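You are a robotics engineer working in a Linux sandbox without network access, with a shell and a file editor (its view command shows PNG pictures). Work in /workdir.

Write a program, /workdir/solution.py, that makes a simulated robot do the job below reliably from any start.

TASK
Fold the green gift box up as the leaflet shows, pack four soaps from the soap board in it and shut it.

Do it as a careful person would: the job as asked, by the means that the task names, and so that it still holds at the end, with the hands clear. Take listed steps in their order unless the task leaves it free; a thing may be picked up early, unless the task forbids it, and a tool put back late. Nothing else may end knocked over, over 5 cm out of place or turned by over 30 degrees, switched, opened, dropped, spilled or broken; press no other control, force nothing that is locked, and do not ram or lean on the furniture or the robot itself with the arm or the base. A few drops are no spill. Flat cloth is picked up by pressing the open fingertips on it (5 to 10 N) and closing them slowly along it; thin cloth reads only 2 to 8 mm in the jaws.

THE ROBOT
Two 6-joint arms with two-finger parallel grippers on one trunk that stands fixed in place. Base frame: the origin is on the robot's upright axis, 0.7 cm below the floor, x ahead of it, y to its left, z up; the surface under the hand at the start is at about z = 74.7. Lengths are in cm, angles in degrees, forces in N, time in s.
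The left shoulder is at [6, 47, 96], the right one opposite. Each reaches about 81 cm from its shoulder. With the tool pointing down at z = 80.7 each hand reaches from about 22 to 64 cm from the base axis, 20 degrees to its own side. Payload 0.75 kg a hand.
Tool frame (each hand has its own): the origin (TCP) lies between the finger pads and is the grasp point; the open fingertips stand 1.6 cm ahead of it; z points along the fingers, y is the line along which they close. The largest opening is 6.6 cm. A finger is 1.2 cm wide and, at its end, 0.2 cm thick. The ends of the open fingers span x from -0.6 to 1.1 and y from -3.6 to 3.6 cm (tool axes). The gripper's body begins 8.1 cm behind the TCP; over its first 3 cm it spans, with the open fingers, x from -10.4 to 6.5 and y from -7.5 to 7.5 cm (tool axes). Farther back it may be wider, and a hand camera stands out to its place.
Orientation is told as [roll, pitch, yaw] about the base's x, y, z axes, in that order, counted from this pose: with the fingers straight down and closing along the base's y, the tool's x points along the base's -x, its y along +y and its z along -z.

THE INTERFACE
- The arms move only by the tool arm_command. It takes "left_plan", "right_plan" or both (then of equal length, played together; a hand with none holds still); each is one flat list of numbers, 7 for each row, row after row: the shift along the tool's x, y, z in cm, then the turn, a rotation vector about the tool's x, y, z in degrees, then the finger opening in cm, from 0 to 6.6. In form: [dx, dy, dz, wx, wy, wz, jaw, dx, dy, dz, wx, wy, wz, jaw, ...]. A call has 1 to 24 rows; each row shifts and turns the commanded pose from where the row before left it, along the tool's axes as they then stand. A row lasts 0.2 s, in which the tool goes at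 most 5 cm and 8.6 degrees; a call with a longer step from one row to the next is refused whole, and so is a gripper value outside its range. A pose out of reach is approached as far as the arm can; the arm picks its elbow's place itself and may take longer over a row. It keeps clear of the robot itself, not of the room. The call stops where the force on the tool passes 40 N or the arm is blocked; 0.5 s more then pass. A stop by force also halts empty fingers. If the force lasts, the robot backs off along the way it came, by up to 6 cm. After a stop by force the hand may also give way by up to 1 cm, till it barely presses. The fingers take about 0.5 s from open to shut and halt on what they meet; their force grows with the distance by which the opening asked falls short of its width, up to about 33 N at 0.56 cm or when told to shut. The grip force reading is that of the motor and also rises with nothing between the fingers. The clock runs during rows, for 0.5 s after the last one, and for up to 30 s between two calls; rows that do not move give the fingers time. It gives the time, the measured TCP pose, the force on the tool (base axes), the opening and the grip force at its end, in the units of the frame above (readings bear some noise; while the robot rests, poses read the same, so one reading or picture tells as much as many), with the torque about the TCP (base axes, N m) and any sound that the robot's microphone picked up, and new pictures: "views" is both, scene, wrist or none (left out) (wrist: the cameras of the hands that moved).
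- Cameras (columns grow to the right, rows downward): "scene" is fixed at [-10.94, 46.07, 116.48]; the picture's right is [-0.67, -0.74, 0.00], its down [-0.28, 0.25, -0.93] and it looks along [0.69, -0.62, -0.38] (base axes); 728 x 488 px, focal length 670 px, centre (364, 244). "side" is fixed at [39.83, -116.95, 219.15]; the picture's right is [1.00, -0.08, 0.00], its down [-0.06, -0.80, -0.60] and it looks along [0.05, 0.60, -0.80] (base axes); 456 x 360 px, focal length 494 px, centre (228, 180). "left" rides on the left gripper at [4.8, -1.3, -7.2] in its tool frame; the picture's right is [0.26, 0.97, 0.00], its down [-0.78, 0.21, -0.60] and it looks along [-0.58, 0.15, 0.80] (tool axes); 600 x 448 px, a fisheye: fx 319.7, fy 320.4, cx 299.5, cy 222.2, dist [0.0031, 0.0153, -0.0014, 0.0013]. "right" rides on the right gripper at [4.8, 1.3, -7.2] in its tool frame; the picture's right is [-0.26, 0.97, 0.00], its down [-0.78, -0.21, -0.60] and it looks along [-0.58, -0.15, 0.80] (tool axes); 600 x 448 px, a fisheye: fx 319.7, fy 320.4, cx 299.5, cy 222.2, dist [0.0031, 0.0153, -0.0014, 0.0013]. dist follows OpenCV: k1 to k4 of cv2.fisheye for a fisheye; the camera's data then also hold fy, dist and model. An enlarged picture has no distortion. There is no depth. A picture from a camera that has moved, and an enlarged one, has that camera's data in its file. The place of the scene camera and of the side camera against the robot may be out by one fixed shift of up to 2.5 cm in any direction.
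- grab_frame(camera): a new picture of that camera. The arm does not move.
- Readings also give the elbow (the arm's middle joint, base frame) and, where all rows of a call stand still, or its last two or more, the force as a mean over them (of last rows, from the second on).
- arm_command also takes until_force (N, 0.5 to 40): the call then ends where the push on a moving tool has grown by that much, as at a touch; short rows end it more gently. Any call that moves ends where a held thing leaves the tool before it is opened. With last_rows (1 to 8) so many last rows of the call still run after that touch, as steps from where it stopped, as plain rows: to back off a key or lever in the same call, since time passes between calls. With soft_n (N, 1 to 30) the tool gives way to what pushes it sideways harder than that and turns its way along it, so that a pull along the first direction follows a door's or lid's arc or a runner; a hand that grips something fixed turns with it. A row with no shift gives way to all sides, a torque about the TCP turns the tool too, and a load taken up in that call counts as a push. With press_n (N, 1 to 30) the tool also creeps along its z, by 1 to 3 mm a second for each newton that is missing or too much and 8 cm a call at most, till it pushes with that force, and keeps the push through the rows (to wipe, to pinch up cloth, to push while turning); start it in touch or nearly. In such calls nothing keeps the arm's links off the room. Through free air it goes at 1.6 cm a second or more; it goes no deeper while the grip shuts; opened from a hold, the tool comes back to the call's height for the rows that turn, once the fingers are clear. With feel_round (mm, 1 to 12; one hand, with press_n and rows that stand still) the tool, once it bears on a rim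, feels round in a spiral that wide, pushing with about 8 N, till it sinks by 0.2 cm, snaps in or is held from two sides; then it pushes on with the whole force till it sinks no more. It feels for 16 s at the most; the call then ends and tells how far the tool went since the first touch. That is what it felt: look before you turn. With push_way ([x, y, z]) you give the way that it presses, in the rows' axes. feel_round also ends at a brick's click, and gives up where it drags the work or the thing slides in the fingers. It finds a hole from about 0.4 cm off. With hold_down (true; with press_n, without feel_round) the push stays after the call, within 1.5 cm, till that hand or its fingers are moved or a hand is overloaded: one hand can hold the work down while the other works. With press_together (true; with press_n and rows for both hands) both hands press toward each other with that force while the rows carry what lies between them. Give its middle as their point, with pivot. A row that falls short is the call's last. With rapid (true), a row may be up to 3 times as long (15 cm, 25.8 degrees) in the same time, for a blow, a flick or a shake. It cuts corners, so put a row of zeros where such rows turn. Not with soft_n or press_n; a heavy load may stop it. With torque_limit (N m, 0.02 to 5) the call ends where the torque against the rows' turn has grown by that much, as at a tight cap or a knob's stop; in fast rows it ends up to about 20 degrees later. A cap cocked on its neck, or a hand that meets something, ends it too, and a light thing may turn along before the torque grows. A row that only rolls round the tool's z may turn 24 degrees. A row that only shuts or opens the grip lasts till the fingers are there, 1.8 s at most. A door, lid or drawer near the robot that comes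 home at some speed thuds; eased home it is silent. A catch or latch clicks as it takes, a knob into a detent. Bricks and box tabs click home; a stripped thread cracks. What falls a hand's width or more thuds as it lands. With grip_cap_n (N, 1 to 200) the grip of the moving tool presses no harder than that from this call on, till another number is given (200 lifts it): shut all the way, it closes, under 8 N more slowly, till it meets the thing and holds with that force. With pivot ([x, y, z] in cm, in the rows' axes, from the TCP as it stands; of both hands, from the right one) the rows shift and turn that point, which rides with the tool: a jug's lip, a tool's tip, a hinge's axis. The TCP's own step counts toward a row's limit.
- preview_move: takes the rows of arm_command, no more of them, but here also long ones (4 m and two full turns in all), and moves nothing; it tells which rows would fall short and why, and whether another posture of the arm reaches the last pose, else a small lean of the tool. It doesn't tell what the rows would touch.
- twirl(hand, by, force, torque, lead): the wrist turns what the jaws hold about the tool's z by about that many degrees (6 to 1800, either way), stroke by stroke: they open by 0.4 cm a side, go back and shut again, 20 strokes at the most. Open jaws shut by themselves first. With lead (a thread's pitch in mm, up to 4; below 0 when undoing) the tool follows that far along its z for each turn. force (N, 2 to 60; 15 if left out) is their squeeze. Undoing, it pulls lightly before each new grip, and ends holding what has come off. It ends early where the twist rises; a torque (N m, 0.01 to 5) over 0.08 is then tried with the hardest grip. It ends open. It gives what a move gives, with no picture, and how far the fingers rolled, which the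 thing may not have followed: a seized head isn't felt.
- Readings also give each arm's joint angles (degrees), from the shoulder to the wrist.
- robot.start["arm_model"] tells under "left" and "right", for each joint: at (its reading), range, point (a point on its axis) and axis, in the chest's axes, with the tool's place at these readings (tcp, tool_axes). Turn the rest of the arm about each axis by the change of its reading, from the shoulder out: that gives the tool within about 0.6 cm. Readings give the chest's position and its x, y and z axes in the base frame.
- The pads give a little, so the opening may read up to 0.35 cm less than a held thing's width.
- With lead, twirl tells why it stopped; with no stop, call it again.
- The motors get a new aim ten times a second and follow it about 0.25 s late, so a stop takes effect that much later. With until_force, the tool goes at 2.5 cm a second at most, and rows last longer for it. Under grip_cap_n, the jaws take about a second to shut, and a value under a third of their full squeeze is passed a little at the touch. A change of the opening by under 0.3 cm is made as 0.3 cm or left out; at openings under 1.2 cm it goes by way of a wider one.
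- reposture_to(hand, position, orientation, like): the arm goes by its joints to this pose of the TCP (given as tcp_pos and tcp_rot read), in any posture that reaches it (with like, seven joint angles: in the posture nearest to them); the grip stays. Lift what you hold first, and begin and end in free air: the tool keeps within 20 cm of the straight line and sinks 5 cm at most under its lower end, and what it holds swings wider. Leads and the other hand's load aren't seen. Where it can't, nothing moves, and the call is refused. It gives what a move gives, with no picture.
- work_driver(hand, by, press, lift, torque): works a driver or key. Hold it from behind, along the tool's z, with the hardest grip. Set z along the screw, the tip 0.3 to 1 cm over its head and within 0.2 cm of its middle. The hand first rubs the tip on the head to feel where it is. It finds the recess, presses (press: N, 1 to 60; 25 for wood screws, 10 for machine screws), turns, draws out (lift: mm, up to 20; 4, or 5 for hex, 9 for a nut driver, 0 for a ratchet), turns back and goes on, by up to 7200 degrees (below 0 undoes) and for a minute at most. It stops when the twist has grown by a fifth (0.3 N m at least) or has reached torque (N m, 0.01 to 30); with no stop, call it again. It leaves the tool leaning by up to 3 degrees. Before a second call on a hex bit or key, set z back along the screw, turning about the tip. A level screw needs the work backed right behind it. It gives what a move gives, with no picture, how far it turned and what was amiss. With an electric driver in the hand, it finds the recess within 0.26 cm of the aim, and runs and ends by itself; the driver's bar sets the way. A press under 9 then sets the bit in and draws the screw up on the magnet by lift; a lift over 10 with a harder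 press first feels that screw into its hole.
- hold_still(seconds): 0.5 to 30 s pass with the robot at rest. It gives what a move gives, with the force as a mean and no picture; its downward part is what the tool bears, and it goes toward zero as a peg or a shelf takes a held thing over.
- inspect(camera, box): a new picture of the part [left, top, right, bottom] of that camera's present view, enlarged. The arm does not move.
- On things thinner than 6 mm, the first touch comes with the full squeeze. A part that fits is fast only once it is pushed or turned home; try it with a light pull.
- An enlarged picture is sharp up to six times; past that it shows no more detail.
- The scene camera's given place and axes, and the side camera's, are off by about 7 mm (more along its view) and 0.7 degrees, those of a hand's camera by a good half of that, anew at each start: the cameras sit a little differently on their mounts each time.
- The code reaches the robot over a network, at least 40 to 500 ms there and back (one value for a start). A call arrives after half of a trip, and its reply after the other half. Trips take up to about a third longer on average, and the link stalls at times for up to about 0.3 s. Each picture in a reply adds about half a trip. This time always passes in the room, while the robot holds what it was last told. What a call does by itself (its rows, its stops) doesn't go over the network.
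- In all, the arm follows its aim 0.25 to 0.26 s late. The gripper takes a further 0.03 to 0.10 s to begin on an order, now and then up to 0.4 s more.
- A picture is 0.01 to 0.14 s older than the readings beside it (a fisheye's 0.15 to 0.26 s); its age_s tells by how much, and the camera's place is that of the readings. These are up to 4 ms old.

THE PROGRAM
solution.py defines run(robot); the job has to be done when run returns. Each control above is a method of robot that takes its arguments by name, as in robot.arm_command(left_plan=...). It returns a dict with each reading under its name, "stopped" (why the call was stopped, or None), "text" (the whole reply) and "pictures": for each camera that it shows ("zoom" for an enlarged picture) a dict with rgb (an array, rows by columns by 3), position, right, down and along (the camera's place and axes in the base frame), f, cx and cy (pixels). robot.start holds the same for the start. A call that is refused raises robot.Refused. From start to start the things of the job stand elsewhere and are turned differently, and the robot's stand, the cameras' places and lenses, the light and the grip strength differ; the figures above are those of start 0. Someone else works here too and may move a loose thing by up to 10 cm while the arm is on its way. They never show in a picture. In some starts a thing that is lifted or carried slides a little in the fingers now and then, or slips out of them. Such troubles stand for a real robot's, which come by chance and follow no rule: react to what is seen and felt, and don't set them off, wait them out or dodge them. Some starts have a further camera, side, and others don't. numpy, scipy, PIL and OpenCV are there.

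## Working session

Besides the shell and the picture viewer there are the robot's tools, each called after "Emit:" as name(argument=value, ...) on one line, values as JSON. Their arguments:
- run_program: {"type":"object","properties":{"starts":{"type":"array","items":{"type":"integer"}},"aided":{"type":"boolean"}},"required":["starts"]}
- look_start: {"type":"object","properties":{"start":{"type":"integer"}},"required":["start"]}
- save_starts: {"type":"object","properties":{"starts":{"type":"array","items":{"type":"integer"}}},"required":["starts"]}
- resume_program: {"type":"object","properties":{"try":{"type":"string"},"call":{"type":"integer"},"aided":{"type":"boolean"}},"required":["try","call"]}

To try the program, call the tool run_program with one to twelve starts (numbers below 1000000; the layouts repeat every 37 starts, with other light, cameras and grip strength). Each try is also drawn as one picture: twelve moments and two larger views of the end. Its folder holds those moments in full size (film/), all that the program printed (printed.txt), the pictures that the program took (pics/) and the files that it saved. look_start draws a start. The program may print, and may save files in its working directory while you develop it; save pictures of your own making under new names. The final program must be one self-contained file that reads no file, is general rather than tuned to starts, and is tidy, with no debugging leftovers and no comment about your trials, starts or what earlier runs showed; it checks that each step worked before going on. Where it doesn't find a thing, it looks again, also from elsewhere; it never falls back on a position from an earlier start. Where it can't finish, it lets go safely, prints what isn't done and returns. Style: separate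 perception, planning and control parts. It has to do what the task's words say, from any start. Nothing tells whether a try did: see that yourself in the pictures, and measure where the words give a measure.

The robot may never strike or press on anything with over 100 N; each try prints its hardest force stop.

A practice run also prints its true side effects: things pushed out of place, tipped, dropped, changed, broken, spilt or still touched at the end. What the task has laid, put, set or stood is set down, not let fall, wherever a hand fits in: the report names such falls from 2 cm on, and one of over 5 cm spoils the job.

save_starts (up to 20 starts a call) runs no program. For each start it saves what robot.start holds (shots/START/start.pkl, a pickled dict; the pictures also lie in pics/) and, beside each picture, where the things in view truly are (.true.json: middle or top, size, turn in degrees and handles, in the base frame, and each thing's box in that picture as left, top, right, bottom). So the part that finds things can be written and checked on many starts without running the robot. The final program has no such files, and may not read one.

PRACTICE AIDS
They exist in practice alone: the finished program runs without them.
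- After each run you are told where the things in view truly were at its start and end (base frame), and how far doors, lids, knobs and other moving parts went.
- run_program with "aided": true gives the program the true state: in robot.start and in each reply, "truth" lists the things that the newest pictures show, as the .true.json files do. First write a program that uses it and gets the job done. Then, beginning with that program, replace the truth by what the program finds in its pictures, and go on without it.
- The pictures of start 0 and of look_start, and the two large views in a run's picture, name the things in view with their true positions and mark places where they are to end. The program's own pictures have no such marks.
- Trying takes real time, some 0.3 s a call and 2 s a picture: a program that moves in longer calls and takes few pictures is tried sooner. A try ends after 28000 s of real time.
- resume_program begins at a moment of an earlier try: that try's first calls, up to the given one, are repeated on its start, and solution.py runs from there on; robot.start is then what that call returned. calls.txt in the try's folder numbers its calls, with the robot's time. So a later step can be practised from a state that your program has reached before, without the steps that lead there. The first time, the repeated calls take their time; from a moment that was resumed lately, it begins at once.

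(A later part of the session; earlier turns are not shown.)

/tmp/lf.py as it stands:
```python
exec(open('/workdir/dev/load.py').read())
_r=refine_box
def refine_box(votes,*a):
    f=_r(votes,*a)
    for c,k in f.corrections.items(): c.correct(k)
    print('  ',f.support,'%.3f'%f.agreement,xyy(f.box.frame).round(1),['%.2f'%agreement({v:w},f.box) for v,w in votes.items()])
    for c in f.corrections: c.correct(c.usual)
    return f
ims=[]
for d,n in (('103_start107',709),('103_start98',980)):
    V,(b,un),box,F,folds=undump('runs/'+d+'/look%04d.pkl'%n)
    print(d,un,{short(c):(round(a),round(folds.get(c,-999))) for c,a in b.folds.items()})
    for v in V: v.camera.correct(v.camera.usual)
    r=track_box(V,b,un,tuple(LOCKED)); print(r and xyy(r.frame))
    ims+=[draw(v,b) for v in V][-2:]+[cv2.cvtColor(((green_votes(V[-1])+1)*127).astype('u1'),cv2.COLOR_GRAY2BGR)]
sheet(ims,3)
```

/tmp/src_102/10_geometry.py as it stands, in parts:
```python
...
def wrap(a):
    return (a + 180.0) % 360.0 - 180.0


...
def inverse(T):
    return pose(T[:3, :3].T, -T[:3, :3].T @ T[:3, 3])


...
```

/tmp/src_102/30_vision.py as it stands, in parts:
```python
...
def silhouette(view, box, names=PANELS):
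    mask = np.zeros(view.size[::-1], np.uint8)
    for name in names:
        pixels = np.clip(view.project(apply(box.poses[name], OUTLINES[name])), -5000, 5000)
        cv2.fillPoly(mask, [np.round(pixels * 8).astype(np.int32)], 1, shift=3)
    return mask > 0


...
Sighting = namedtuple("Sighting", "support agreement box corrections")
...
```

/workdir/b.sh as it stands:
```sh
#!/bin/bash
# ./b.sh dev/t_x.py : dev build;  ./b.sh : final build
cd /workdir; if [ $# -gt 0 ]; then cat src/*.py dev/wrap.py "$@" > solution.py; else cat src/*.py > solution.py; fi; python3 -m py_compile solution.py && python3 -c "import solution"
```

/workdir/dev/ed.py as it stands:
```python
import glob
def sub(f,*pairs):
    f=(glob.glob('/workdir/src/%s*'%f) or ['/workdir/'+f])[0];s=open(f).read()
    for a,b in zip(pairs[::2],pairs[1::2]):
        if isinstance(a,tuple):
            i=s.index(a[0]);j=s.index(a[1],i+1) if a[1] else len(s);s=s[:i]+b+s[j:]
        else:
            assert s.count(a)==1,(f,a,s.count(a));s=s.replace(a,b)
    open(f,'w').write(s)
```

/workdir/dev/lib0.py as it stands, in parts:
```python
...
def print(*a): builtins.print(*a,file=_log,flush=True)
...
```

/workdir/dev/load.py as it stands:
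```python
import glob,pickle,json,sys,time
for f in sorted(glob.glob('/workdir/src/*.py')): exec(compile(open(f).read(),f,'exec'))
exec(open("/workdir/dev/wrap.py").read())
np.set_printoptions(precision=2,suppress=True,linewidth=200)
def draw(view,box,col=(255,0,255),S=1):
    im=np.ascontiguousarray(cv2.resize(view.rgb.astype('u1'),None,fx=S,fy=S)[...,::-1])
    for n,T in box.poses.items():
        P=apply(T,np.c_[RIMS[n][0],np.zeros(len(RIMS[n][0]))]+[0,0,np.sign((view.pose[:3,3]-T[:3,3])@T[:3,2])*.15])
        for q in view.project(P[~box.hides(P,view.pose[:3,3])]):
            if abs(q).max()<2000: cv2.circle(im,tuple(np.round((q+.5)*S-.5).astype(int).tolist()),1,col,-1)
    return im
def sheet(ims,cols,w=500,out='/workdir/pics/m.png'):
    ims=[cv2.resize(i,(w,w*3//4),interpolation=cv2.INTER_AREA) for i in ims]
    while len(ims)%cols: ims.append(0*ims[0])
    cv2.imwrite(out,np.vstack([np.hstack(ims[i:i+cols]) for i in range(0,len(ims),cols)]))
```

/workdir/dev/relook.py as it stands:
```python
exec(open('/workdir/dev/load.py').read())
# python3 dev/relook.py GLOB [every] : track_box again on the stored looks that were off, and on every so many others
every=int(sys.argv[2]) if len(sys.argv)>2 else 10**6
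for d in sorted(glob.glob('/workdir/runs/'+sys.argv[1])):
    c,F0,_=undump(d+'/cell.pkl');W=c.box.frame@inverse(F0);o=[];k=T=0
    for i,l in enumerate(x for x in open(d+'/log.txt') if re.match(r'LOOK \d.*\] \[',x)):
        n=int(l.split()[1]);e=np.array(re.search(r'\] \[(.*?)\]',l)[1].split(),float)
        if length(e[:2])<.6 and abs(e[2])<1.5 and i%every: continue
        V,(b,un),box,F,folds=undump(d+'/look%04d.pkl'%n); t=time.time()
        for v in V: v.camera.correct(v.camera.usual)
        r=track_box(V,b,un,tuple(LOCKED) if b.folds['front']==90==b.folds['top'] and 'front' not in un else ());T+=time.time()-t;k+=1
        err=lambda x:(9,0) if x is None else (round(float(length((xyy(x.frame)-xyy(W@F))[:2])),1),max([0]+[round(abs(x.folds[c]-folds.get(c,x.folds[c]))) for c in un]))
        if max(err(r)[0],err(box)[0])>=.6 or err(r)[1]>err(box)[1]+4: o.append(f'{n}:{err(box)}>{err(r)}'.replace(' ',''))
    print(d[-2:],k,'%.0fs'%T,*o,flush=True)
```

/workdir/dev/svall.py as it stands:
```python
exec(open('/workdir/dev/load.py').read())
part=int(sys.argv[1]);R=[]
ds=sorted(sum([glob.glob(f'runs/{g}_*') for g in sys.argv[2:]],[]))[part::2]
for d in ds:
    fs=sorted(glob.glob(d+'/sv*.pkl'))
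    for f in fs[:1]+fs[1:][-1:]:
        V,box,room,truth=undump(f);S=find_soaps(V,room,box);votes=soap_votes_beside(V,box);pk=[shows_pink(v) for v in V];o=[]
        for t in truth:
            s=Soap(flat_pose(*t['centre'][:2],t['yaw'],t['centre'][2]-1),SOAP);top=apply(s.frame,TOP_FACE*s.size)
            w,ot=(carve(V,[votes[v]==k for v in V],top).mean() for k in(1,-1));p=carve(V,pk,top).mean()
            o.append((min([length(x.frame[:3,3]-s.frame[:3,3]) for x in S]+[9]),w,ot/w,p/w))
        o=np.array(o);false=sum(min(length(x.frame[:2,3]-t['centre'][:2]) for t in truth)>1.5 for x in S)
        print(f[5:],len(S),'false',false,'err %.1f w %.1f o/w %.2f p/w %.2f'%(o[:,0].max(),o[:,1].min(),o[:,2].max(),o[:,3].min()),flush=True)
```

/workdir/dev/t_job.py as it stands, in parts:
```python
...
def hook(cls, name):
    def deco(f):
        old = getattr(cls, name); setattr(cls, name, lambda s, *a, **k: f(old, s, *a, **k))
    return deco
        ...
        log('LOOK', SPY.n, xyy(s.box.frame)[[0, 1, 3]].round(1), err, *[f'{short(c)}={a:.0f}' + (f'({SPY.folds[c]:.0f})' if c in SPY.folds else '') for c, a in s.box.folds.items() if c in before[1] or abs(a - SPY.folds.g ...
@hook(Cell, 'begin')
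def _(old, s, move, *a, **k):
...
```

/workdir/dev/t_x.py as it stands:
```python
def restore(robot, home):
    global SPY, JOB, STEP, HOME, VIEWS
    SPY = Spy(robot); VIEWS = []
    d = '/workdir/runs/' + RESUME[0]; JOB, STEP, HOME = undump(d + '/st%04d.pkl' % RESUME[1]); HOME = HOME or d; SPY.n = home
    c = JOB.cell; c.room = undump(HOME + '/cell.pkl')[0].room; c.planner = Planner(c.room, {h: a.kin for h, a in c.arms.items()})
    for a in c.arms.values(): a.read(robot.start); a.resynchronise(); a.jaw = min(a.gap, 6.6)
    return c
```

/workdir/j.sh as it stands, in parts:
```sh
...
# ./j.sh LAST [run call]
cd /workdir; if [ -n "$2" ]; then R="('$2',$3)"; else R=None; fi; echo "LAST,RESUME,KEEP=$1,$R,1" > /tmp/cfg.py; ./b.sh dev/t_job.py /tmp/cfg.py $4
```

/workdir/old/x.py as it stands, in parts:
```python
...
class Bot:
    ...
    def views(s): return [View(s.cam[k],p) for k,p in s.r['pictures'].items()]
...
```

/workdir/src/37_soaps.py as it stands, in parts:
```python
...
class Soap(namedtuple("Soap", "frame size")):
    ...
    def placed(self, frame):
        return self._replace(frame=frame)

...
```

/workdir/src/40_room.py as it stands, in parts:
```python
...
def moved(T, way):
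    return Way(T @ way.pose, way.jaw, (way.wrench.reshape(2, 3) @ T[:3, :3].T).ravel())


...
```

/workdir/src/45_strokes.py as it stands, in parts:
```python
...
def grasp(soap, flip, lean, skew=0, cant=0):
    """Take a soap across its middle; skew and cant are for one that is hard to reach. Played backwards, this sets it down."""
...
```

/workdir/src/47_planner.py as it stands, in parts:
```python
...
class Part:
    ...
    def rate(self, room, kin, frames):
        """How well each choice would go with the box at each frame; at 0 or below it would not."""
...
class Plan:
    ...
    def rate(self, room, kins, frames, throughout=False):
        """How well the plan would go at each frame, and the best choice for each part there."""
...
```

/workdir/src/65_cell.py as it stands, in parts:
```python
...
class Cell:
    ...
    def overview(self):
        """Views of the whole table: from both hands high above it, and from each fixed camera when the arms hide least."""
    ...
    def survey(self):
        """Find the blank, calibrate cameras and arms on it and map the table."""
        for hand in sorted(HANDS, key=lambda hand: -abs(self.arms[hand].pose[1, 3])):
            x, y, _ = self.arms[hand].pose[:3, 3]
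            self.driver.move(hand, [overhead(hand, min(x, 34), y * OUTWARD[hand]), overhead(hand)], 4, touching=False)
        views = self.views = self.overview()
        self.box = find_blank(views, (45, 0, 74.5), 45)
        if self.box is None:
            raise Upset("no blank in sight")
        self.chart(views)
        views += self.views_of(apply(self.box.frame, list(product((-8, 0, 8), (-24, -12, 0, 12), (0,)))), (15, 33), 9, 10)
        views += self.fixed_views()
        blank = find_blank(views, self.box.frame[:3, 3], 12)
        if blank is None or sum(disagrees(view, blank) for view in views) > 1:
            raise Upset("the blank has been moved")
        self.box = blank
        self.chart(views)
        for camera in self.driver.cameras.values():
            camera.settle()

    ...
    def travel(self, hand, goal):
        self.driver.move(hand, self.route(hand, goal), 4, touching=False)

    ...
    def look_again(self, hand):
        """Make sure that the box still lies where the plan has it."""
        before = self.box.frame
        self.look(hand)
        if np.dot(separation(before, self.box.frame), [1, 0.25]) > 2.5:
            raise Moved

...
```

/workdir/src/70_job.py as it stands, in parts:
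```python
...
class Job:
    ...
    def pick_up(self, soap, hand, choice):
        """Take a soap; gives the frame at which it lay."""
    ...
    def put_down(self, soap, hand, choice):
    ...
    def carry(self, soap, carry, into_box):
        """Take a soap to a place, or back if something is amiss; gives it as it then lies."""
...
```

```bash
cd /workdir && python3 - <<'P'
import sys; sys.path.insert(0,'dev')
from ed import sub
sub('30','''patches of card that they touch have in common."""''','''patches of card that they touch have in common. Soaps may hide its floor."""''',
 'either += (touched | mask & (vote == -1)).sum()','either += (touched | mask & (vote == -1) & ~silhouette(view, box, ["floor"])).sum()',
 '''Sighting = namedtuple("Sighting", "support agreement box corrections")
''','''class Sighting(namedtuple("Sighting", "support agreement box corrections")):
    """A fit of the box to some views."""

    def evidence(self):
        return self.support * max(0, self.agreement - 0.85)
''',
 '''    best = max(found, key=lambda one: one.support * max(0, one.agreement - 0.85))
    if best.support < 25 or best.agreement < 0.9:''','''    best = max(found, key=Sighting.evidence)
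    if best.evidence() < 1.8 or best.agreement < 0.9:''')
sub('47','''        self.random = np.random.default_rng(0)
''','''        self.random, self.failed_grasps = np.random.default_rng(0), []
''',
'''        values = part.rate(self.room, self.kins[hand], np.array(frames))
''','''        trust = [0.7 ** max(0, self.failed_grasps.count((hand, choice)) - 1) for choice in part.choices]
        values = part.rate(self.room, self.kins[hand], np.array(frames)) * trust
''')
sub('70',('''    def carry(self, soap''','''        return soap

    def pack'''),'''    def carry(self, soap, carry, into_box):
        """Take a soap to a place, or back if something is amiss; gives it as it then lies."""
        cell, (hand, place, choice), before = self.cell, carry, self.cell.box.frame
        origin = soap.frame
        try:
            origin = self.pick_up(soap, hand, choice)
            if into_box:
                cell.travel(hand, moved(place, grasp(soap, **choice)[-1].ways[-1]))
                cell.look_again(hand)
            soap = soap.placed(cell.box.frame @ inverse(before) @ place)
            self.put_down(soap, hand, choice)
        except Upset:
            cell.planner.failed_grasps.append((hand, choice))
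            if self.driver.carrying:
                self.put_down(soap.placed(origin), hand, choice)
            raise
''')
P
grep -n "SOAP = " src/*.py
```

```text
src/20_box.py:9:SOAP = np.array([6.8, 4.4, 2.0])
```

```bash
cd /workdir && python3 - <<'P'
import sys; sys.path.insert(0,'dev')
from ed import sub
sub('65','views = self.views = self.overview()','views = self.overview()')
sub('dev/wrap.py',"@hook(Cell, 'begin')","""@hook(Cell, 'chart')
def _(old, s, views):
    s.views = views; return old(s, views)
@hook(Cell, 'begin')""")
P
python3 /tmp/lf.py | grep -v "{"; for p in 0 1; do OMP_NUM_THREADS=1 timeout 560 python3 dev/svall.py $p 103 102 > /tmp/sv$p.txt 2>&1 & done; wait; cat /tmp/sv0.txt /tmp/sv1.txt | wc -l;  cat /tmp/sv0.txt /tmp/sv1.txt | grep -v " 4 false 0 err 0\.[0-4]"
```

```text
   23 0.989 [33.8 -9.5 74.2  0.7] ['0.99', '0.87', '0.99']
   25 0.998 [33.8 -9.5 74.2  0.5] ['0.99', '0.89', '1.00']
[33.79 -9.53 74.21  0.47]
   178 0.984 [ 37.8 -18.6  73.9   9.9] ['0.94', '0.93', '0.99']
   174 0.984 [ 37.8 -18.6  73.9  10. ] ['0.94', '0.93', '0.99']
[ 37.78 -18.59  73.89   9.94]
48
102_start109/sv0844.pkl 4 false 0 err 0.6 w 5.8 o/w 0.15 p/w 0.22Traceback (most recent call last):
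  File "<stdin>", line 4, in <module>
  File "/workdir/dev/ed.py", line 8, in sub
    assert s.count(a)==1,(f,a,s.count(a));s=s.replace(a,b)
           ^^^^^^^^^^^^^
AssertionError: ('/workdir/dev/wrap.py', "@hook(Cell, 'begin')", 0)
```

```bash
cd /workdir && (OMP_NUM_THREADS=1 timeout 560 python3 dev/relook.py "103_start1[01]*" 5 > /tmp/r0.txt 2>&1 & OMP_NUM_THREADS=1 timeout 560 python3 dev/relook.py "102_start1[012]*" 6 > /tmp/r1.txt 2>&1; wait); cat /tmp/r0.txt /tmp/r1.txt; ./b.sh && python3 -m pyflakes solution.py 2>&1 | head; wc solution.py; head -40 solution.py
```

```text
05 22 14s
07 19 9s
09 22 29s 789:(1.0,0)>(0.4,0)
11 22 17s
12 20 18s
13 25 19s
14 19 24s
00 20 15s
27 23 34s
03 17 17s
06 19 26s
08 18 23s
09 18 13s
10 16 30s
24 18 8s
27 22 13s
python3.13: No module named pyflakes
  2454  14099 119404 solution.py
import re
from collections import deque, namedtuple
from contextlib import suppress
from itertools import product

import cv2
import numpy as np
from scipy import ndimage
from scipy.spatial import ConvexHull
from scipy.spatial.transform import Rotation

# ======================================================================================
# Geometry (cm and degrees; a pose is a 4 x 4 matrix)
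# ======================================================================================

EX, EY, EZ = np.eye(3)
DOWN = np.diag([-1.0, 1.0, -1.0])
HANDS = ("left", "right")
OUTWARD = {"left": 1, "right": -1}


def other_hand(hand):
    return HANDS[hand == "left"]


def sind(a):
    return np.sin(np.radians(a))


def cosd(a):
    return np.cos(np.radians(a))


def atand(y, x):
    return np.degrees(np.arctan2(y, x))


def wrap(a):
    return (a + 180.0) % 360.0 - 180.0
```

```bash
cd /workdir && python3 - <<'P'
import sys,random; sys.path.insert(0,'dev')
from ed import sub
sub('dev/t_job.py',"@hook(Cell, 'begin')","""@hook(Cell, 'chart')
def _(old, s, views):
    s.views = views; return old(s, views)
@hook(Cell, 'begin')""")
S=random.SystemRandom().sample(range(20000,1000000),12);print(S,[s%37 for s in S])
P
./b.sh; cp solution.py old/final_104.py; rm -rf runs/*/pics; grep -c "pickle\|open(" solution.py
```

```text
[327990, 801065, 278740, 752669, 608252, 423742, 318454, 929260, 196677, 847656, 31392, 998898] [22, 15, 19, 15, 9, 18, 32, 5, 22, 23, 16, 9]
0
```

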